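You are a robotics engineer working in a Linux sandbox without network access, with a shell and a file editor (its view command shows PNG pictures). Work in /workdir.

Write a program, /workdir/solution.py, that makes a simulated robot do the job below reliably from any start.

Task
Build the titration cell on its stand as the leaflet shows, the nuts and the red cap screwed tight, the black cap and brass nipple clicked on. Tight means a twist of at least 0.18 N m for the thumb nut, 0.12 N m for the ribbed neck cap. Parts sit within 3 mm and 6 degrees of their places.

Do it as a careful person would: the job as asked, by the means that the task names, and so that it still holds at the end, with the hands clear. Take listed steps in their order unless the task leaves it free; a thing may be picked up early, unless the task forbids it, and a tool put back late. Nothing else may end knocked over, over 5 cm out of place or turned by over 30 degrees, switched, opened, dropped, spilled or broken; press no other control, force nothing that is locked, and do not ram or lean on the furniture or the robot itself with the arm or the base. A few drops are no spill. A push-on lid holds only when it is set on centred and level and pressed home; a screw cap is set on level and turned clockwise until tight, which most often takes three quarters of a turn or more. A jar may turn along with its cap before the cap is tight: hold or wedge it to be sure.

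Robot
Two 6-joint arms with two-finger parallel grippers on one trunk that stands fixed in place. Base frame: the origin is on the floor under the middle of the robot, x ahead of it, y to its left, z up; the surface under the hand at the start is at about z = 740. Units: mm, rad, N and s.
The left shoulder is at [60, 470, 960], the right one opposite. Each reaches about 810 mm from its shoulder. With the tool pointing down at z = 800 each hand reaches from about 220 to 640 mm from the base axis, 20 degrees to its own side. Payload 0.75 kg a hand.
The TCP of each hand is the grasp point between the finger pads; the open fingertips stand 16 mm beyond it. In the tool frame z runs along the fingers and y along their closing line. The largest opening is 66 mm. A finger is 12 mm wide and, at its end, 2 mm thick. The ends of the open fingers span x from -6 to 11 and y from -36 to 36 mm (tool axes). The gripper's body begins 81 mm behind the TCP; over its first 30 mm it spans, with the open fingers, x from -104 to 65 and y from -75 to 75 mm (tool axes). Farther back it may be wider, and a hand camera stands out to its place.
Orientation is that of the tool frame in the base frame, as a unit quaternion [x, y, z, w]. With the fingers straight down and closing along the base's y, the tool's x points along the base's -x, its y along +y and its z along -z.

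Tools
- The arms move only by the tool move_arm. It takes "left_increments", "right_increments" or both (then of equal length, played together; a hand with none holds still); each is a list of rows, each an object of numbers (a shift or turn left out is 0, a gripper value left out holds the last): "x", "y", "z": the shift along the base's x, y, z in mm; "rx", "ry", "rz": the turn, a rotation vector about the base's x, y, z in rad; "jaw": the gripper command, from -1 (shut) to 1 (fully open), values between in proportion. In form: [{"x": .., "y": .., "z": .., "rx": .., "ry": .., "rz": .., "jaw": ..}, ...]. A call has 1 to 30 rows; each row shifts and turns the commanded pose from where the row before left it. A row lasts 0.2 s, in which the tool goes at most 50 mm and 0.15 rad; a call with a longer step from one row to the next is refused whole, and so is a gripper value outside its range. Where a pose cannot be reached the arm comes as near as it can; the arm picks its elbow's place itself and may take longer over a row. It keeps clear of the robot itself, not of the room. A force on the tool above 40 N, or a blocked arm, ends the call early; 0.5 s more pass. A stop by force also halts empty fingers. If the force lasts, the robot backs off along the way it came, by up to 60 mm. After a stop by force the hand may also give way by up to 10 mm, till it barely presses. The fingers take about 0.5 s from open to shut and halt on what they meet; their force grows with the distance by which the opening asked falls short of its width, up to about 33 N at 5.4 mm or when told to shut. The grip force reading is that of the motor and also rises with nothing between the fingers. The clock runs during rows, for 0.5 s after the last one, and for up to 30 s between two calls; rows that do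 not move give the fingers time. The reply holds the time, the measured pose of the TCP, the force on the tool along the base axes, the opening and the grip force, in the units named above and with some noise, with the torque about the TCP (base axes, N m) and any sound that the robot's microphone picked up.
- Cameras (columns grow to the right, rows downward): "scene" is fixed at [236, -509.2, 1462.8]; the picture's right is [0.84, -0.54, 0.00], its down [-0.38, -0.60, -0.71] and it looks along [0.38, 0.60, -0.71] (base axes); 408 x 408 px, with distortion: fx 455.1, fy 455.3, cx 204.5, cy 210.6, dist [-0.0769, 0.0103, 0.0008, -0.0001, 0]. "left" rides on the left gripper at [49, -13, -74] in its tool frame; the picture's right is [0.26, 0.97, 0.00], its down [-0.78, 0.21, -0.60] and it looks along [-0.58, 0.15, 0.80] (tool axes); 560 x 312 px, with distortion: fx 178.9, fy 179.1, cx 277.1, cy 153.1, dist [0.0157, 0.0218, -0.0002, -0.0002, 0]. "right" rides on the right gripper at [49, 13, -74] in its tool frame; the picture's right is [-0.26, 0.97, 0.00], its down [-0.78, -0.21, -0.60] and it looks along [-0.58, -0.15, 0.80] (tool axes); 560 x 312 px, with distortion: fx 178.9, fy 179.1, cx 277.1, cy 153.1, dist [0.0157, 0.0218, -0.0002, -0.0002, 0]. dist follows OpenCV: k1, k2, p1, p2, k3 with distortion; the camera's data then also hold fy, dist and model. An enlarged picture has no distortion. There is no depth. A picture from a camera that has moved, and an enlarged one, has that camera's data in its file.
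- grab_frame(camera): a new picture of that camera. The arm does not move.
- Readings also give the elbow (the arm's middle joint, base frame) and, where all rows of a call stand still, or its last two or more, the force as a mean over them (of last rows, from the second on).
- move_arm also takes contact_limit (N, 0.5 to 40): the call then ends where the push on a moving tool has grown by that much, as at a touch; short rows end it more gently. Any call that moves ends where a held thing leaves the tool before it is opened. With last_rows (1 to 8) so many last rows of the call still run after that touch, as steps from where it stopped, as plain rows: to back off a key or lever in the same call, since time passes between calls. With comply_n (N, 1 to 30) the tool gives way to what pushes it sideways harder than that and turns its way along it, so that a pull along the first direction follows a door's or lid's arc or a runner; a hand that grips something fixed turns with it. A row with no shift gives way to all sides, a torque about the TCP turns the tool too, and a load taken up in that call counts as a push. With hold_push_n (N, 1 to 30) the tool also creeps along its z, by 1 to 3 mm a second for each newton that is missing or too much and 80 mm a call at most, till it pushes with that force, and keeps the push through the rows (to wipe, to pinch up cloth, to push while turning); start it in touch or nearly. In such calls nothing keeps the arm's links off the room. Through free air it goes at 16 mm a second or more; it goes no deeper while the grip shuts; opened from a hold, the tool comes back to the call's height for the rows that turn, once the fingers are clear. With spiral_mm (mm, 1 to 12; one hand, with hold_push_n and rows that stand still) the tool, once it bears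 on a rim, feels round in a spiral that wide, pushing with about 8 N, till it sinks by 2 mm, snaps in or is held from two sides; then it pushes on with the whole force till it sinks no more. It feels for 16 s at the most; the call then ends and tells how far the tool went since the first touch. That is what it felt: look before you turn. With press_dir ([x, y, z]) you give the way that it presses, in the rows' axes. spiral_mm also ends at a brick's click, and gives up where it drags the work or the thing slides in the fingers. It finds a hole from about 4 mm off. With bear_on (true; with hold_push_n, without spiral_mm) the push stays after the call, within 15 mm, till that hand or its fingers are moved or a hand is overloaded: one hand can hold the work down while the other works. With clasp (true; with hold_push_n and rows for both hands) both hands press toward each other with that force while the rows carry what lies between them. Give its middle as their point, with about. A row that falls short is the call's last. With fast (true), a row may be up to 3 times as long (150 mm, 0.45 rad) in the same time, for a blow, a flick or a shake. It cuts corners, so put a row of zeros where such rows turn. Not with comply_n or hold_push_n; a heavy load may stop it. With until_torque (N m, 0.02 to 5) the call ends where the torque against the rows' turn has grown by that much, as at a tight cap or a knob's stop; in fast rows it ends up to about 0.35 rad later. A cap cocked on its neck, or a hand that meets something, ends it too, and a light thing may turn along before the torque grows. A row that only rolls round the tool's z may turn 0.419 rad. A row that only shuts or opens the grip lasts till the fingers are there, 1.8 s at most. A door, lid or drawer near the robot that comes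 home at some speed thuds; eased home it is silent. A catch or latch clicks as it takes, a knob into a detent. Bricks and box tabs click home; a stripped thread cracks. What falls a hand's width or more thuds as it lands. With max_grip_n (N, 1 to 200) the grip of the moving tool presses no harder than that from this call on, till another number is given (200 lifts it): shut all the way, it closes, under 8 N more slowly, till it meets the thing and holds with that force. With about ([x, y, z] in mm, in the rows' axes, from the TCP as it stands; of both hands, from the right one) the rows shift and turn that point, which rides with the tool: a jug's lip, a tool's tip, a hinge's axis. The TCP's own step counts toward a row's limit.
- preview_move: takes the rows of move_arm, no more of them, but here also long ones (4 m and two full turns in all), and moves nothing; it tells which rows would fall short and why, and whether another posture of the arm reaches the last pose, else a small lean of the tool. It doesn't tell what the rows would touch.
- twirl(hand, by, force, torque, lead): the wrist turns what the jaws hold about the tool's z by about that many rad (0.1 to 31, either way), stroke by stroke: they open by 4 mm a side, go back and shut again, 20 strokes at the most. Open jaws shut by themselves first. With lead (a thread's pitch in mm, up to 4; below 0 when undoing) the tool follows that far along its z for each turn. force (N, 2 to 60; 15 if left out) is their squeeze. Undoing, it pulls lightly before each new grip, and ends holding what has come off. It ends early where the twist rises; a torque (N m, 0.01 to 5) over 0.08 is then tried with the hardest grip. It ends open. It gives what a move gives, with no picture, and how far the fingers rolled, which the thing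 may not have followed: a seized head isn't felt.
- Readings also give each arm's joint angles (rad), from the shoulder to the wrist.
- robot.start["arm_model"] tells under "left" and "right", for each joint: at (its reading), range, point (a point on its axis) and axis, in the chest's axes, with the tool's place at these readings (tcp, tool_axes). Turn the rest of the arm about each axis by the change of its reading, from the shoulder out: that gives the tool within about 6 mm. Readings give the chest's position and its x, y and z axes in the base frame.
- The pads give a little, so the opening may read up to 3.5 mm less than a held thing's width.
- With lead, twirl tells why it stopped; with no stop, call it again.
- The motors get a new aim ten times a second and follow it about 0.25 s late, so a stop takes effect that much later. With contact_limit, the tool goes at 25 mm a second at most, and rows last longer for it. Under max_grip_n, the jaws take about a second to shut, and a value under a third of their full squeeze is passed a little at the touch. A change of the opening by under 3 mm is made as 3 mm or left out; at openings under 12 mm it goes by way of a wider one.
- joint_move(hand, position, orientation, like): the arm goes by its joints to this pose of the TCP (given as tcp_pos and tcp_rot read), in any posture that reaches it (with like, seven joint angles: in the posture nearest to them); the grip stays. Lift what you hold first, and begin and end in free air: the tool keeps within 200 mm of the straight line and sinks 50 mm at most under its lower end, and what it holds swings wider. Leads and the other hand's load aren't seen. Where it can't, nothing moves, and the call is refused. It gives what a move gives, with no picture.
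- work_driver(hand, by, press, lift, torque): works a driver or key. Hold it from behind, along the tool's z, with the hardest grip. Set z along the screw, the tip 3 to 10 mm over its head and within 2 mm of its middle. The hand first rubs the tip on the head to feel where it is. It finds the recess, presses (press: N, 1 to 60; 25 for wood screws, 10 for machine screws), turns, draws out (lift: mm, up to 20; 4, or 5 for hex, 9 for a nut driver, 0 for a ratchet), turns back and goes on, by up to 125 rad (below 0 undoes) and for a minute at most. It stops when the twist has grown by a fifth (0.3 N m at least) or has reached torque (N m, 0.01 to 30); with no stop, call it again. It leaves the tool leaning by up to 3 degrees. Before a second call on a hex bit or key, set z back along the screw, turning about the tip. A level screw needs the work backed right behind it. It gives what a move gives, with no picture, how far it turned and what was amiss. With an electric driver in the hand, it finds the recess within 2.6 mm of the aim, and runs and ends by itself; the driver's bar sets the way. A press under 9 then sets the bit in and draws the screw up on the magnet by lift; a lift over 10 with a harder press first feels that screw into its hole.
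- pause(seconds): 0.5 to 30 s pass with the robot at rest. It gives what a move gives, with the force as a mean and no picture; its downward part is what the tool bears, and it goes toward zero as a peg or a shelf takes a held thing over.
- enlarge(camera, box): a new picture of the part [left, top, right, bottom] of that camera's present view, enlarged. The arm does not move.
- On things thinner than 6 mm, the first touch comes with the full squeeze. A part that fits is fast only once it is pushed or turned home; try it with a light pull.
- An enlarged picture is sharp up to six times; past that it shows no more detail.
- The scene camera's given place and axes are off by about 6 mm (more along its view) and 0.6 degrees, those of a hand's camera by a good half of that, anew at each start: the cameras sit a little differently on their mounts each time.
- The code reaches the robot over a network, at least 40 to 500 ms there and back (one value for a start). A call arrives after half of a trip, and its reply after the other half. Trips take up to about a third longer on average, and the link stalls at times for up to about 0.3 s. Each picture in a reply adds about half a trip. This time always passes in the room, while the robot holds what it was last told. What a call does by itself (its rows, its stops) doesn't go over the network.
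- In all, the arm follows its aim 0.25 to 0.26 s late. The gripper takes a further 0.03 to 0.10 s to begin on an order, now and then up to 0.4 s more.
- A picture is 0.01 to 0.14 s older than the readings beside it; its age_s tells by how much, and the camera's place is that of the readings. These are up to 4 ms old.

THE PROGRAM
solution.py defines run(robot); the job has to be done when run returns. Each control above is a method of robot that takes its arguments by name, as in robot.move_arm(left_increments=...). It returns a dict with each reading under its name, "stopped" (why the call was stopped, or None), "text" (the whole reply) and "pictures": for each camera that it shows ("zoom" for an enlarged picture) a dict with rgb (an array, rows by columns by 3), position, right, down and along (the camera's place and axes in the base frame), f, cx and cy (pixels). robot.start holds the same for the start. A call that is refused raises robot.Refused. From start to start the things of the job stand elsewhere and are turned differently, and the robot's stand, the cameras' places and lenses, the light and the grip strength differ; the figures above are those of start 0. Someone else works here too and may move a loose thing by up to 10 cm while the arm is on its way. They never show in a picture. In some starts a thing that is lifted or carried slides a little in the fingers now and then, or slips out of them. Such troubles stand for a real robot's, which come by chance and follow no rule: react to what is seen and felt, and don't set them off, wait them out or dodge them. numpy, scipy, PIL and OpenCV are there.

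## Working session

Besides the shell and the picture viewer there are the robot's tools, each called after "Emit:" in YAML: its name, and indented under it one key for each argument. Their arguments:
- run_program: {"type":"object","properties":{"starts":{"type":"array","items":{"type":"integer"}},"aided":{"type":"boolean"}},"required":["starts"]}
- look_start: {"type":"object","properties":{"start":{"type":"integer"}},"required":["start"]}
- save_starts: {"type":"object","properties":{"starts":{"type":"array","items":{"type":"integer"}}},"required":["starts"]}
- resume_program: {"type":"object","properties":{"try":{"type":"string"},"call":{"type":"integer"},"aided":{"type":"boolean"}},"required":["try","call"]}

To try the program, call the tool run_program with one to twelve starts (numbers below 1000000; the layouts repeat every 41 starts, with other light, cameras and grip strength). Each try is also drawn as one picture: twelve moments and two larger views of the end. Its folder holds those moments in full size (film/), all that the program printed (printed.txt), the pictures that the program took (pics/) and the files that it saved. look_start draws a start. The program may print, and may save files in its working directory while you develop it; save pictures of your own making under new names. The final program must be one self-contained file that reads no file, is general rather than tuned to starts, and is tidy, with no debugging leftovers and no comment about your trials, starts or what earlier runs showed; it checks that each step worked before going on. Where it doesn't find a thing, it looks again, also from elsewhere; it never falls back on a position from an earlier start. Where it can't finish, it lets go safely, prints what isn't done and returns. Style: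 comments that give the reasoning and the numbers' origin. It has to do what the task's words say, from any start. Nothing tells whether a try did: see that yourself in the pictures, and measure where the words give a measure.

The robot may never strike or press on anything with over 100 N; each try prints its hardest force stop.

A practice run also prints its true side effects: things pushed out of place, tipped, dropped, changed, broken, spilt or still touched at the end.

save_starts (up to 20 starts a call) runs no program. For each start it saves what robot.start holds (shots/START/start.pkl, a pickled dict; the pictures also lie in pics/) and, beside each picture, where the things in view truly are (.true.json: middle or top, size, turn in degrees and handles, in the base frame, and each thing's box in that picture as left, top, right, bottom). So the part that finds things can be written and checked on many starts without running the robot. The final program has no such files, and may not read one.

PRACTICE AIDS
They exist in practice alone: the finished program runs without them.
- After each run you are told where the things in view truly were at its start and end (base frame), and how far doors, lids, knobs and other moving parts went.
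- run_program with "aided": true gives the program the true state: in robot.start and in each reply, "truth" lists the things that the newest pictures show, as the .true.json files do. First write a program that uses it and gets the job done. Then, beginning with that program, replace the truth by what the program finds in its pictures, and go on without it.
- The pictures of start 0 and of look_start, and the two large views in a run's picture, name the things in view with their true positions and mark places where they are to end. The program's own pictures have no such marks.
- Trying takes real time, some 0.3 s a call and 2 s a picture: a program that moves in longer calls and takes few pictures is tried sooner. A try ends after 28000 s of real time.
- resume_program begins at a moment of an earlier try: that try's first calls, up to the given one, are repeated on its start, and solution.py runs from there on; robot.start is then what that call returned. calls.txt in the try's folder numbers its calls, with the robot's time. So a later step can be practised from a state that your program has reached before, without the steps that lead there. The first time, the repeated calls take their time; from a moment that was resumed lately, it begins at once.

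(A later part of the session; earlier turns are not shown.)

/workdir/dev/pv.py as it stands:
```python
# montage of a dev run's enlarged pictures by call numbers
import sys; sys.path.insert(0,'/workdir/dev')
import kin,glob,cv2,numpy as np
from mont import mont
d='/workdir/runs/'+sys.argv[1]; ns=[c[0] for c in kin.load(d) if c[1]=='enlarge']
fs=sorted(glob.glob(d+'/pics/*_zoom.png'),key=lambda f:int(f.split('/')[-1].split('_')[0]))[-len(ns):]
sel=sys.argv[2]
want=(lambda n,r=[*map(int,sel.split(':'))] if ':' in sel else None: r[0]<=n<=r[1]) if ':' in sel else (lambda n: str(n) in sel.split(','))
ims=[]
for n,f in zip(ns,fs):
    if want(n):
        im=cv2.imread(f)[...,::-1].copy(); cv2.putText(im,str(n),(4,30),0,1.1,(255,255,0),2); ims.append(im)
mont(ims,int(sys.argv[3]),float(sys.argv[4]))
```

```bash
cd /workdir; for f in runs/070*/log.txt; do echo $f; awk '/SAVED cup call/{on=1} on' $f | grep "poured\| find .*\[\|TEXT\|true off\|after pour True\|LOST\|FAILED\|pour None" | cut -c1-110; done
```

```text
runs/070_start124/log.txt
275 true offset True [-0.6 -5.4  0. ]
294 poured [346.3 426.6 777.6] [ 0.1 -0.8 -0.5] [-3.   1.9  1.5]
314 LOST cup it has slid in the fingers
355 find stir bar 0.39 [433.8 454.6 758.5]
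363 find stir bar 0.39 [433.8 454.6 758.5]
371 find stir bar 0.42 [391.7 115.1 784.5]
379 find stir bar 0.42 [391.7 115.1 784.5]
387 find stir bar 0.42 [391.7 115.1 784.5]
395 find stir bar 0.42 [391.7 115.1 784.5]
404 find stir bar 0.45 [394.2 112.7 784.5]
412 find stir bar 0.45 [394.2 112.7 784.5]
421 find stir bar 0.45 [394.2 112.7 784.5]
431 find stir bar 0.45 [394.2 112.7 784.5]
437 find stir bar 0.48 [ 652.8 -135.   751.5]
444 find stir bar 0.48 [ 652.8 -135.   751.5]
456 find stir bar 0.48 [ 652.8 -135.   751.5]
465 find stir bar 0.48 [ 652.8 -135.   751.5]
473 find stir bar 0.48 [ 652.8 -135.   751.5]
477 find stir bar 0.48 [ 652.8 -135.   751.5]
477 find stir bar 0.48 [ 652.8 -135.   751.5]
477 FAILED Traceback (most recent call last):
runs/070_start127/log.txt
264 true offset True [0.  2.6 0. ]
281 poured [347.5 426.3 777.5] [ 0.2 -0.8 -0.5] [-2.9  2.1  1.5]
321 find stir bar 0.36 [485.5 283.5 744.5]
329 find stir bar 0.36 [485.5 283.5 744.5]
337 find stir bar 0.59 [391.2 118.5 784.5]
339 FAILED Traceback (most recent call last):
runs/070_start129/log.txt
263 true offset True [0.1 0.8 0. ]
285 poured [525.1  93.4 774.1] [ 0.1  0.8 -0.5] [-4.9  2.1  3.1]
320 find stir bar 0.69 [554.9 115.8 744.5]
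355 true offset True [ 0.7 -0.4 -0. ]
375 poured [525.6  93.8 775.2] [ 0.1  0.8 -0.5] [-4.3  1.9  0.9]
419 find stir bar 0.65 [490.8 162.  744.5]
454 true offset False [0. 0. 0.]
474 poured [525.4  93.8 774.4] [ 0.1  0.8 -0.5] [-4.8  1.8  1.3]
512 find stir bar 0.72 [573.4 137.9 744.5]
544 true offset True [-0.2 -0.2  0. ]
runs/070_start133/log.txt
286 true offset True [ 0.4 -2.3  0. ]
306 poured [488.  289.4 775.5] [-0.8 -0.3 -0.5] [-0.5  2.6  2.3]
343 find stir bar 0.33 [409.6 370.5 758.5]
351 find stir bar 0.43 [394.3  92.7 784.5]
357 find stir bar 0.43 [394.3  92.7 784.5]
365 find stir bar 0.43 [394.3  92.7 784.5]
373 find stir bar 0.43 [394.3  92.7 784.5]
381 find stir bar 0.45 [724.5 261.5 744.5]
390 find stir bar 0.45 [724.5 261.5 744.5]
401 find stir bar 0.45 [724.5 261.5 744.5]
409 find stir bar 0.45 [724.5 261.5 744.5]
412 find stir bar 0.55 [697.2 -66.1 744.5]
420 find stir bar 0.55 [697.2 -66.1 744.5]
426 find stir bar 0.55 [697.2 -66.1 744.5]
430 find stir bar 0.55 [697.2 -66.1 744.5]
438 find stir bar 0.55 [697.2 -66.1 744.5]
444 find stir bar 0.55 [697.2 -66.1 744.5]
446 find stir bar 0.58 [759.8 -57.3 744.5]
446 FAILED Traceback (most recent call last):
runs/070_start137/log.txt
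267 true offset True [1.5 1.  0. ]
293 poured [ 383.  -191.8  776.7] [-0.4  0.7 -0.5] [-1.1 -2.9  0.8]
324 TEXT stopped in row 7 (right hand): the held thing left the tool; the commanded pose is now the measured o
325 LOST cup it slipped out of the right hand
336 find cup 0.68 [ 304.7 -268.2  740. ]
378 after pour True [ 7.7 -6.7  0. ]
386 after pour True [ 7.6 -6.9  0. ]
408 poured [ 382.6 -191.   776.6] [-0.4  0.7 -0.5] [-3.7 -6.2  7. ]
425 LOST cup it is not where it was
433 find cup 0.69 [ 322.7 -244.   740. ]
482 find stir bar 0.68 [ 353.1 -206.6  744.5]
543 true offset True [ 0.1 -0.3  0. ]
565 poured [ 382.6 -189.9  776.8] [-0.4  0.7 -0.5] [-3.  -4.8  7.3]
632 find stir bar 0.36 [ 490.5 -301.4  754.5]
638 find stir bar 0.68 [ 257.1 -166.2  744.5]
694 true offset True [ 0.7 -1.7  0. ]
runs/070_start139/log.txt
262 true offset True [-0.9 -1.1  0. ]
283 poured [ 358.5 -128.   777.6] [ 0.4 -0.7 -0.5] [-4.1 -1.   2.2]
353 find stir bar 0.30 [375.1 -37.5 744.5]
361 find stir bar 0.34 [ 502.2 -104.4  754.5]
371 find stir bar 0.36 [371.1  47.4 784.5]
379 find stir bar 0.41 [ 669.7 -232.   751.5]
383 find stir bar 0.50 [ 673.6 -125.1  751.5]
393 find stir bar 0.54 [369.9  48.1 784.5]
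402 find stir bar 0.54 [369.9  48.1 784.5]
410 find stir bar 0.54 [369.9  48.1 784.5]
418 find stir bar 0.59 [738.7 -13.9 744.5]
418 FAILED Traceback (most recent call last):
```

```bash
cd /workdir; for r in 070_start124 064_start98 064_start99 052_start48 052_start54 064_start100 064_start101; do echo == $r; n=$(grep -n "bar at" runs/$r/log.txt | head -1 | cut -d: -f1); sed -n "$((n-22)),$((n+2))p" runs/$r/log.txt | grep "stir bar\|bar at\|sink 0\|sink 4\|lifted" | cut -c1-120; done
```

```text
== 070_start124
246.179 right stir bar 0.65 [104] d [ 2.9 -0.5  0.1] [-0.1 -0.   0.4] 0.15s
246 plan stir bar (2, 'left', 90)
250.180 left stir bar 0.59 [97] d [0.5 0.4 0.2] [-0.5 -0.3  0.2] 0.14s
252.181 left stir bar 0.63 [100] d [-0.2  0.1 -0. ] [0.1 0.1 0. ] 0.06s
256 grasped stir bar 7.00 8.90 [-0.5  0.1 -0.3] [ 0.4 -2.8  4.6]
257 lifted 7.00 [-0.3  1.2 -3.5]
257 plan stir bar (9, 'left', 90)
261.183 right stir bar 0.55 [42] d [-0.2  1.3 -0.4] [-0.6  0.  -0. ] 0.05s
262.185 left stir bar 0.62 [42] d [ 0.1 -0.6  0.2] [-0.4  0.  -0.9] 0.05s
266    sink 4.0 [-0.3  0.2  0.3] [ 1.7 -0.4  1.9]
267    sink 0.0 [ 0.1 -0.8  0.3] [ 1.5 -0.3  2.1]
267 bar at [ 0.7 -0.4 43.9] [ 1.5 -0.3  2.1]
273.187 left stir bar 0.41 [74] d [-5.  -6.2 -0. ] [  0.   0. -16.] 0.05s
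== 064_start98
234 plan stir bar (-2, 'left', 91)
238.144 left stir bar 0.67 [98] d [ 0.7 -0.7  0.3] [-0.6 -0.9  0.8] 0.36s
240.145 left stir bar 0.68 [98] d [-0.  -0.1 -0.2] [-0.  -0.1  0.3] 0.60s
246 grasped stir bar 7.30 8.90 [-1.  -0.2 -0.4] [ 2.6 -5.4  7.3]
247 lifted 7.00 [-1.3  1.2 -3.7]
247 plan stir bar (9, 'left', 91)
252.147 right stir bar 0.53 [39] d [ 0.7  1.8 -0.2] [ 0.4 -0.1  0.2] 0.35s
253.149 left stir bar 0.61 [31] d [-0.1 -3.   0.5] [-0.9  0.2  1.6] 0.29s
257    sink 4.0 [ 0.2  0.2 -0.1] [ 0.7 -1.1  1.2]
258    sink 0.0 [-1.5  0.1 -1. ] [-1.4  1.2  1.2]
262    sink 0.0 [ 0.9 -0.6  1.3] [-0.2 -0.7  2.9]
262 bar at [ 1.   0.4 44.8] [-0.2 -0.7  2.9]
268.150 left stir bar 0.66 0.66 [ 73 626] d [2.1 8.  0.2] [ -0.    0.  -17.6] 1.08s
== 064_start99
255.141 right stir bar 0.71 [101] d [3.2 5.5 0.4] [ 0.4  0.2 -1.1] 0.38s
255 plan stir bar (2, 'left', 90)
259.142 left stir bar 0.69 [98] d [-0.4 -0.2  0.1] [-0.5 -0.3  0.1] 0.66s
261.143 left stir bar 0.68 [99] d [-0.2 -0.  -0.1] [-0.2 -0.1  0. ] 0.54s
267 grasped stir bar 7.00 8.90 [ 1.2 -0.7 -0.2] [-0.  -0.4  1.2]
268 lifted 7.00 [-0.3  0.7 -2.8]
268 plan stir bar (8, 'left', 89)
273.145 right stir bar 0.65 [38] d [ 0.8  2.2 -0.1] [-0.2  0.   0. ] 0.20s
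274.147 left stir bar 0.44 [42] d [ 0.1 -0.2  0.1] [ 0.2 -0.  -0.3] 0.29s
278    sink 4.0 [-0.3 -0.  -2. ] [-0.3  0.9  1. ]
279    sink 0.0 [0.3 0.1 0.4] [ 4.6 -3.9 -0.8]
279 bar at [ 0.2  0.3 43.9] [ 4.6 -3.9 -0.8]
285.148 left stir bar 0.62 0.64 [ 73 630] d [ 5.8 -4.6  0.1] [-0.1 -0.   1. ] 1.83s
== 052_start48
237 plan stir bar (1, 'right', 90)
239.114 right stir bar 0.68 [98] d [-0.3  0.   0.1] [ 0.2 -0.3  0.2] 0.26s
241.115 right stir bar 0.65 [97] d [ 0.1 -0.5  0.1] [0.  0.1 0.1] 0.28s
246 grasped stir bar 7.00 8.90 [-0.3 -0.4 -0. ] [0.9 0.2 5.5]
247 lifted 7.00 [-1.1 -0.8 -3.1]
247 plan stir bar (7, 'right', 90)
252.117 left stir bar 0.56 [44] d [0.1 0.8 0.1] [-0.4 -0.  -0.1] 0.12s
253.119 right stir bar 0.58 [30] d [ 0.1 -1.  -0.3] [ 0.2 -0.  -0.8] 0.12s
257    sink 4.0 [ 0.  -0.2 -0.5] [ 5.9  6.5 -0.7]
258    sink 0.0 [-2.5 -2.5 -7.8] [3.7 3.7 1.5]
262    sink 0.0 [-0.8 -0.8 -1.8] [ 4.5  6.5 -2.2]
262 bar at [ 0.2 -1.2 41.7] [ 4.5  6.5 -2.2]
267.120 right stir bar 0.46 0.59 [ 73 643] d [ 1.7 -8.4  0.2] [  0.1   0.  -16.9] 0.58s
== 052_start54
234.113 right stir bar 0.70 [46] d [0.7 2.7 0.1] [-0.  -0.7 -1.7] 0.11s
234 plan stir bar (0, 'left', 89)
237.114 left stir bar 0.68 [98] d [-0.7 -0.2  0.1] [-0.  -0.2  0.1] 0.25s
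239.115 left stir bar 0.66 [98] d [-0.1 -0.3  0. ] [ 0.1  0.1 -0.1] 0.14s
245 grasped stir bar 7.20 8.90 [ 0.4  0.6 -1.1] [-1.   4.3  4.8]
246 lifted 7.20 [ 2.2 -3.6 -1.9]
246 plan stir bar (7, 'left', 89)
250.117 right stir bar 0.55 [34] d [ 1.4  2.5 -0.1] [-0.2  0.1  0.4] 0.08s
251.119 left stir bar 0.36 [36] d [-0.2 -0.1 -0.1] [-0.3  0.1  0.5] 0.06s
255    sink 4.0 [-0.  -0.3  0.7] [-0.8  0.6  1.8]
256    sink 0.0 [0.5 0.3 1.8] [ 0.1 -0.4  1.1]
256 bar at [ 0.2  0.6 45.3] [ 0.1 -0.4  1.1]
262.120 left stir bar 0.68 0.67 [ 72 623] d [ 1.1 -7.4  0.3] [-0.1 -0.  -6.8] 0.80s
== 064_start100
223.133 right stir bar 0.62 [101] d [ 0.  -1.4 -0.1] [-0.3 -0.1 -1.9] 0.09s
223 plan stir bar (-5, 'right', 80) (5, 'right', 90) (-3, 'right', 80)
228.134 right stir bar 0.68 [96] d [1.1 0.3 0.1] [0.  0.  0.1] 0.16s
230.135 right stir bar 0.67 [97] d [-0.  -0.   0.1] [ 0.1  0.  -0. ] 0.21s
237 grasped stir bar 7.30 8.90 [-1.2 -0.5 -0.9] [-0.1 -0.1  4.9]
238 lifted 7.00 [ 0.2  0.5 -2.6]
238 plan stir bar (3, 'right', 80)
243.137 left stir bar 0.57 [45] d [ 0.9 -2.  -0.1] [-0.5 -0.1  0. ] 0.06s
244.139 right stir bar 0.62 [38] d [-0.1  2.4  0.4] [ 0.4  0.1 -0. ] 0.06s
248    sink 4.0 [-0.5 -0.4 -1.5] [1.  1.8 2.1]
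249    sink 0.0 [-0.1  0.  -2.8] [2.1 3.5 2.1]
249 bar at [-0.1 -0.  40.7] [2.1 3.5 2.1]
255.140 right stir bar 0.49 0.42 [ 73 627] d [ 0.2 -0.  -0.3] [-0.1 -0.   0.7] 0.27s
== 064_start101
225.121 right stir bar 0.69 [107] d [0.3 5.9 0.5] [ 0.1  0.  -0.5] 0.09s
225 plan stir bar (1, 'left', 90)
230.122 left stir bar 0.66 [97] d [1.5 0.4 0. ] [-0.1 -0.1  0. ] 0.29s
232.123 left stir bar 0.68 [100] d [ 0.  -0.   0.1] [ 0.   0.  -0.1] 0.33s
238 grasped stir bar 7.20 8.90 [-0.7  0.3 -1. ] [-2.   4.8  4. ]
239 lifted 7.20 [-0.4  1.7 -3.1]
239 plan stir bar (8, 'left', 90)
244.125 right stir bar 0.52 [41] d [ 1.   2.4 -0.4] [ 0.6 -0.1  0.4] 0.12s
245.127 left stir bar 0.58 [35] d [ 0.  -1.8  0.4] [-0.1  0.   0.2] 0.13s
249    sink 4.0 [-0.3 -0.4  0. ] [ 1.5 -1.5  2.2]
250    sink 0.0 [0.4 0.  0.3] [ 0.9 -1.8  1.8]
250 bar at [ 0.3  0.4 43.8] [ 0.9 -1.8  1.8]
256.128 left stir bar 0.68 0.69 [ 74 634] d [1.4 1.5 0.1] [-0.1 -0.  -1.1] 0.33s
```

```bash
cd /workdir; mkdir -p dev/attic; cp src/90_job.py dev/attic/90_job_pour.py; cp src/80_skills.py dev/attic/80_skills_pour.py; python3 dev/pv.py 070_start127 305:314 4 0.7; awk '$1+0>=305 && $1+0<=316' runs/070_start127/log.txt | grep "lies\|stir bar 0" | grep -v blob | awk '/lies/{print last; print} {last=$0}' | cut -c1-120
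```

```text
307.253 left stir bar 0.49 [74] d [-1.8  5.7  0.1] [ -0.   -0.  -20.5] 0.06s
307 lies True [-15.8  -3.6   7.5]
309.298 left stir bar 0.47 [74] d [8.9 9.4 0.1] [-0.  -0.1  8.4] 0.06s
309 lies False [-5.5 -9.5  7.5]
311.342 left stir bar 0.50 [76] d [-1.7  5.5  0. ] [ 0.  -0.   9.7] 0.07s
311 lies True [-16.   -3.    7.5]
313.387 left stir bar 0.48 [75] d [ 0.6 16.5  0.1] [-0.  -0.1  9.7] 0.06s
313 lies True [-16.2  -3.    7.5]
```

View /tmp/m.png

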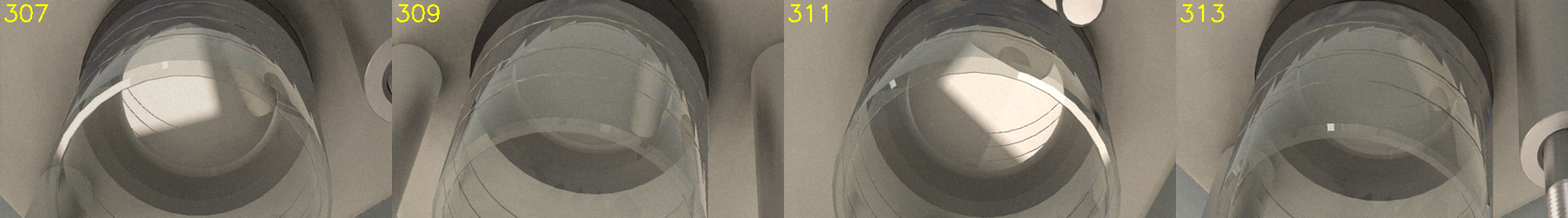

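```bash
cd /workdir; wc -l src/*.py; cat src/90_job.py
```

```text
   223 src/10_geometry.py
   178 src/20_parts.py
   136 src/30_belief.py
   271 src/40_arm.py
   283 src/50_vision.py
   221 src/60_bench.py
   199 src/70_find.py
   372 src/80_skills.py
   118 src/82_fasten.py
   305 src/90_job.py
  2306 total


# ----------------------------------------------------------------------------
# The job.
# ----------------------------------------------------------------------------

class Job(Fitter):
    def __init__(self, robot):
        super().__init__(robot)
        self.to_do, self.flaws = [*POCKETS, *LOOSE, *HOLES], []

    # --- when something is amiss ---

    def confirm(self, thing):
        """Looks at the stand, the tray or the rack from above. If it is not where it was,
        its outline is sought as far as it may have been moved, which is 10 cm."""
        p, R = thing.p, thing.R
        family, middle = [t for t in self.family(thing) if t in self.things], thing.point(0, 0, thing.kind.top / 2)
        thing.loosen([3, 3, 0, 0, 0, 0.03])
        for view in self.overlook(middle, thing.kind.radius + 15, tilt=0.45, distance=300):
            if self.fit(view, *family):
                return
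        guesses = [(None, p, rz(angle) @ R) for angle in np.arange(-0.75, 0.8, 0.15)]
        for swung in (0, 0.6, -0.6):
            for view in self.overlook(middle, thing.kind.radius + 110, None, swung, 0.3, distance=360):
                if self.try_out(view, thing, guesses, [35, 35, 0.05, 0, 0, 0.05]):
                    return
        thing.put(None, p, R, lying_spread(thing.kind, R))
        self.find(thing)

    def stuck_in(self, thing, slot):
        """Looks whether a thing sits in a seat or a pocket, perhaps high, or cocked in
        its mouth. What one view suggests, the next has to bear out."""
        leans = [np.eye(3)] + [turn(size * rz(k * np.pi / 3)[0]) for size in (0.25, 0.5) for k in range(6)]
        base, at, entry, foot, last = slot.base, slot.at, slot.entry, thing.kind.foot * EZ, thing.pose()
        turned = rz(bearing(base.pose()[1].T @ last[1][:, 0]))
        guesses = ([(base, at + (entry - 4) * EZ + foot - W @ foot, W @ turned) for W in leans]
                   + [(base, at + height * EZ, turned) for height in np.arange(0, entry - 4, 6)])
        middle = base.point(*at + (thing.kind.top + entry) / 2 * EZ)
        size, found = thing.body().size, False
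        for swung, tilt in ((0, 0.8), (0.7, 0.5), (-0.7, 0.5), (0.3, 0.2)):
            for view in self.overlook(middle, size + 12, None, swung, tilt, distance=190 + size):
                if found and self.fit(view, thing, least=0.48):
                    return True
                found = self.try_out(view, thing, guesses, [1.5, 1.5, 3, 0.07, 0.07, 0])
        thing.put(None, *last, np.zeros(6))
        return False

    def lies_in(self, bar, seat):
        """Looks whether, and how, the stir bar lies on the cup's floor. The circles round that
        floor mimic it, so it has to be within the wall (radius 23) and to show in two views."""
        cup, last, turns = seat.base, (bar.parent, bar.p, bar.R), [rz(k * np.pi / 6) for k in range(12)]
        guesses = [(cup, seat.at + at - R[:, 0] * bar.kind.top / 2, R @ seat.R)
                   for at in [np.zeros(3)] + [11 * R[:, 0] for R in turns[::2]] for R in turns[:6]]
        found = False
        for swung, tilt in ((0, 0.15), (0.6, 0.35), (-0.6, 0.15), (0, 0.35)):
            for view in self.overlook(cup.point(0, 0, 20), 30, None, swung, tilt, distance=230):
                if self.fit(view, *cup.supports()):
                    if found and self.fit(view, bar, least=0.53):
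                        return True
                    found = (self.try_out(view, bar, guesses, [5, 5, 0.05, 0, 0, 0.2])
                             and norm((bar.kind.skin @ bar.R.T + bar.p)[:, :2]).max() < 24)
                    self.log("lies", found, bar.p + 12.5 * bar.R[:, 2])
        bar.put(*last, np.zeros(6))
        return False

    def recover(self, thing, seat):
        """Finds out how things stand after a hitch: whether the stand is still in its
        place, how the thing is held, or else where it has got to."""
        stand, holder = self.named["stand"], next((arm for arm in self.arms if thing.parent is arm and arm.held), None)
        for arm in self.arms:
            if arm is not holder:
                arm.let_go()
        if holder or thing is stand:
            self.confirm(stand)
            if holder and not self.refit(holder, thing):
                self.put_down(thing)
            return
        # What was let go near its pocket or its seat has most likely dropped into that.
        last, rest = thing.pose(), [t for t in self.things if t is not thing]
        slots = [slot for slot in (thing.home, seat) if slot and norm((slot.pose()[0] - last[0])[:2]) < 40]
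        if thing.parent in self.arms:
            self.things = rest
            thing.put(None, *last, np.zeros(6))
        self.confirm(stand)
        self.things = rest
        self.save("lost")
        for slot in slots:
            if slot is thing.home:
                self.confirm(slot.base)
            if (self.lies_in if lean(slot.R) else self.stuck_in)(thing, slot):
                self.things.append(thing)
                return
        self.find(thing, fallen=True)

    def persist(self, thing, seat, step):
        """Does a step until it tells that it has worked."""
        hitch = None
        for _ in range(8):
            try:
                if hitch:
                    self.recover(thing, seat)
                hitch = None
                if step():
                    return
                self.log("AGAIN", thing.name)
            except Hitch as new:
                self.log("LOST", thing.name, new)
                hitch = new
        raise Trouble("the %s does not come right: %s" % (thing.name, hitch or "it is not as it should be"))

    # --- the stand's place ---

    def workplace(self, stand):
        """Screwing needs an upright hand, which cannot reach the middle of the bench.
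        Returns the nearest place for the stand where it can, and what lies in the way."""
        home, R = stand.pose()
        screws = [R @ (*at, 190) for at in (*POSTS, NECK)]
        foot = STAND.skin[STAND.skin[:, 2] < 12][::2] @ R.T
        others = [(t, t.body()) for t in self.things if t.parent is None and t is not stand]

        places = []
        for x, y in itertools.product(range(360, 540, 10), range(0, 170, 10)):
            p = np.array([x, y, TABLE])
            cost = (sum(self.effort(p + at, 0).min() for at in screws)
                    + self.effort(p + 150 * EZ, 0.1).min()       # one hand reaches into the cup,
                    + self.effort(p + 200 * EZ, 0.6).max())      # and both reach the top of the cell
            places.append((cost + 0.02 * norm(p - home), p))
        best = 100, None, None
        for cost, p in sorted(places, key=lambda place: place[0]):
            if cost < best[0]:
                swept = np.vstack([foot + at for at in np.linspace(home, p, 2 + int(norm(p - home) / 20))[1:]])
                near = [t for t, body in others if body.clearance(swept, 20) < 20]
                cost += sum(4 if t.name in LOOSE else np.inf for t in near)
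                best = min(best, (cost, p, near), key=lambda place: place[0])
        self.log("workplace", best[0], home, best[1], [t.name for t in best[2] or ()])
        if best[1] is None:
            raise Trouble("there is no place for the stand within reach")
        return best[1:]

    def drag(self, stand, place):
        """Slides the stand by the wall of its ring, which is low enough not to tip it."""
        ways = []
        for arm, tilt in itertools.product(self.arms, self.TILTS):
            room = Room(self, arm, self.things, alone=True)
            for ease, hand in self.grasps(arm, stand, STAND.grip, tilt, 50):
                there = self.ease(room, compose((place, stand.R), hand), 10, 50)
                ways.append(Way(min(ease, there) - 2 * tilt, arm, hand, None))
        _, arm, hand, _ = max(ways, key=lambda way: way.ease)
        self.grasp(arm, stand, STAND.grip, hand)
        goal = compose((place, stand.R), hand)
        # The stand's friction is about 14 N; a pull that is too strong would carry it too far.
        for force in range(9, 30, 3):
            short = (goal[0] - arm.pose()[0]) * [1, 1, 0]
            self.log("   drag", force, short, arm.force)
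            if short @ unit(place - stand.p) < 4:
                break
            self.steer(arm, goal, 6, learn=0, push=force * unit(short))
        arm.relax()
        arm.jaw(STAND.grip.width + 10)
        stand.put(None, np.r_[(arm.pose()[0] - stand.R @ hand[0])[:2], TABLE], stand.R, [4, 4, 0.05, 0, 0, 0.1])
        self.rise(arm, 50)
        self.confirm(stand)
        self.log("dragged", stand.p - place, bearing(stand.R[:, 0]) / DEG)

    def pull_near(self, stand):
        place, in_the_way = self.workplace(stand)
        track = [Body(STAND.solids, p, stand.R) for p in np.linspace(stand.p, place, 4)]
        for thing in in_the_way:
            self.persist(thing, None, lambda: self.put_down(thing, track) or True)
        if norm(stand.p - place) > 12:
            self.drag(stand, place)
        return norm(stand.p - place) <= 12

    # --- the steps ---

    def drop_in(self, bar, seat, along):
        """Lets the bar go 36 mm over the bottom, which is as deep in the cup as the fingers can open."""
        cup, drop = seat.base, 36
        turns = [rz(along - bearing(cup.pose()[1][:, 0]) + end) @ ry(side * np.pi / 2)
                 for end in (0, np.pi) for side in (1, -1)]
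        way = self.fetch(bar, [Seat(cup, seat.at + drop * EZ - R[:, 2] * bar.kind.top / 2, seat.entry + 4 - drop, R,
                                    keyed=True, play=4) for R in turns])
        arm, over, hold = way.arm, way.seat, (bar.p, bar.R)
        spin = self.line_up(arm, bar, over)
        # The fingers hide most of the bar, so its hold is better known from the taking.
        bar.put(arm, *hold, self.SLIDE)
        self.sink(arm, self.hand_for(bar, over, spin, 0), (over.entry, 20, 10, 4, 0), 1.0)
        self.log("bar at", cup.body().local(bar.point(0, 0, 12.5)), arm.force)
        arm.jaw(bar.kind.grip.width + over.play)
        bar.put(cup, over.at - drop * EZ, over.R, np.zeros(6))
        self.rise(arm, over.entry + 10)

    def pour_out(self, bar, cup):
        """Holds the cup on its side, its mouth toward a clear stretch of the bench, and tips it on
        until its wall slopes by 32 degrees. A bar that falls far tumbles away, so the lip stays
        10 mm over the bench; the hand is rolled over, to have its slim side beneath by then."""
        bodies, runs = [t.body() for t in self.things], []
        for x, y, heading in itertools.product(range(310, 560, 30), range(-260, 480, 40), range(0, 360, 20)):
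            run = [x, y, TABLE + 5] + np.outer(np.arange(0, 140, 20), rz(heading * DEG)[:, 0])
            room = min((run[:, :2] - BENCH[0]).min() - 30, (BENCH[1] - run[:, :2]).min(), 70)
            runs += [(min(body.clearance(run, room) for body in bodies), Seat(None, seat.at + 10 * EZ, 4, seat.R, True))
                     for seat in on_bench(CUP, run[0], rz(heading * DEG) @ ry(122 * DEG))]
        ways = (self.plan(cup, [seat for room, seat in runs if room > least], np.pi) for least in (65, 50, 35))
        way = next((way for way in ways if way.ease > -2), None)
        self.log("pour", way and (way.ease, way.arm.side, way.seat.at, way.seat.R[:, 2], lean(-way.hand[1]) / DEG))
        if way:
            self.take(cup, way)
            tipped = self.hand_for(cup, way.seat, 0, 0)
            level = tipped[0] + 25 * EZ, turn(0.8 * unit(np.cross(way.seat.R[:, 2], EZ))) @ tipped[1]
            self.go(way.arm, way.arm.solve(*level))
            self.steer(way.arm, tipped, 2)
            self.log("poured", cup.point(0, 0, 75), cup.pose()[1][:, 2], way.arm.force)
            bar.put(None, cup.point(0, 0, 130), bar.R, np.zeros(6))
            self.steer(way.arm, level)
            self.refit(way.arm, cup)

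    def lay_in(self, bar, seat, in_ring):
        """The stir bar is to lie in the middle of the cup, along the line of the posts. No finger
        reaches the bottom, so a bar that has bounced astray is poured out and dropped in anew."""
        cup, stand = seat.base, in_ring.base
        for pourings_left in (3, 2, 1, 0):
            if bar.parent is not cup:
                self.drop_in(bar, seat, bearing(stand.R[:, 0]))
            if self.lies_in(bar, seat):
                off, axis = bar.point(0, 0, bar.kind.top / 2) - seat.pose()[0], bar.pose()[1][:, 2]
                self.log("SEATED bar", off @ stand.R, np.arcsin(axis @ stand.R[:, 1]) / DEG)
                if norm(off) < 2.8 and abs(axis @ stand.R[:, 1]) < np.sin(5.5 * DEG):
                    return True
            if pourings_left:
                with contextlib.suppress(Hitch):
                    self.pour_out(bar, cup)
                self.persist(cup, in_ring, lambda: self.place(cup, in_ring))
                if bar.parent is None and not self.lies_in(bar, seat):
                    self.find(bar, fallen=True)
        # The rest can be built all the same.
        self.flaws.append("the stir bar is not seen within 3 mm and 6 degrees of its place in the cup")
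        return True

    def steps(self):
        """The leaflet's steps 2 to 11: what to do with which part, its seat, and more.
        The entries are the lengths by which two parts overlap."""
        t = self.named
        stand, cup, head = t["stand"], t["cup"], t["head"]
        for ordinal, at in zip(("first", "second"), POSTS):
            yield self.place, ordinal + " spacer", Seat(stand, (*at, 40), 107)
        in_ring = Seat(stand, (0, 0, 40), 12)
        yield self.place, "cup", in_ring
        # The bar goes in before the gasket narrows the cup's mouth.
        yield self.lay_in, "stir bar", Seat(cup, (0, 0, 7.5), 68, ry(np.pi / 2)), in_ring
        # A fingertip may land on the cup's rim as early as the gasket's skirt (6 deep) would. The
        # skirt has 2 mm of play, so any landing counts as within, and the look afterwards decides.
        yield self.place, "gasket", Seat(cup, (0, 0, 75), 9.5)
        yield self.place, "head", Seat(stand, (0, 0, 119.6), 27.4, keyed=True)
        # The torques leave 0.1 N m for the reading's noise and the wrist's own friction.
        for ordinal, at in zip(("first", "second"), POSTS):
            yield self.screw_on, ordinal + " nut", Seat(stand, (*at, 133.6), 13.4), 0.3
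        yield self.place, "septum", Seat(head, (*NECK, 28), 9.6)
        yield self.screw_on, "red cap", Seat(head, (*NECK, 17), 16), 0.22
        # The red cap bars the right hand from the yellow port, which therefore gets
        # the sleeve that is nearest to the left hand.
        sleeves = {"yellow": "first sleeve", "blue": "second sleeve", "green": "third sleeve"}
        for colour, name in sleeves.items():
            yield self.place, name, Seat(head, (*PORTS[colour], 14), 12.5)
        # The far ports come first, so that the hand need not reach over tall parts.
        for name, colour in (("generator", "blue"), ("indicator", "yellow"), ("gas inlet", "green")):
            yield self.place, name, Seat(t[sleeves[colour]], (0, 0, 8.5), -t[name].kind.foot)
        yield self.click_on, "nipple", Seat(t["gas inlet"], (0, 0, 19.7), 8), Grip((12.7, 25), 5.8)
        yield self.click_on, "black cap", Seat(t["indicator"], (0, 0, 23.8), 8), Grip((17, 21), 6)
        yield self.place, "bead tube", Seat(t["generator"], (0, 0, 27), 11)
        yield self.place, "stopper", Seat(t["bead tube"], (0, 0, 47.3), 10)

    def fit_part(self, do, name, seat, *more):
        thing = self.named[name]
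        self.left.snapped = self.right.snapped = False
        self.persist(thing, seat, lambda: do(thing, seat, *more))
        self.to_do.remove(name)

    def work(self):
        self.survey()
        stand = self.named["stand"]
        self.persist(stand, None, lambda: self.pull_near(stand))
        for step in self.steps():
            self.fit_part(*step)

    def withdraw(self):
        """Sets down what a hand still holds, and takes both hands clear."""
        for thing in self.things:
            if thing.parent in self.arms and thing.parent.held:
                with contextlib.suppress(Trouble):
                    self.put_down(thing)
        for arm in self.arms:
            with contextlib.suppress(Trouble):
                arm.let_go()
                self.park(arm)


def run(robot):
    job = Job(robot)
    try:
        job.work()
    except Exception as trouble:      # whatever the cause, the hands have to let go and come clear
        job.flaws.append("%s; not fitted: %s" % (trouble, ", ".join(job.to_do)))
    job.withdraw()
    print("Not done: %s." % "; ".join(job.flaws) if job.flaws else "The titration cell is built.")
```

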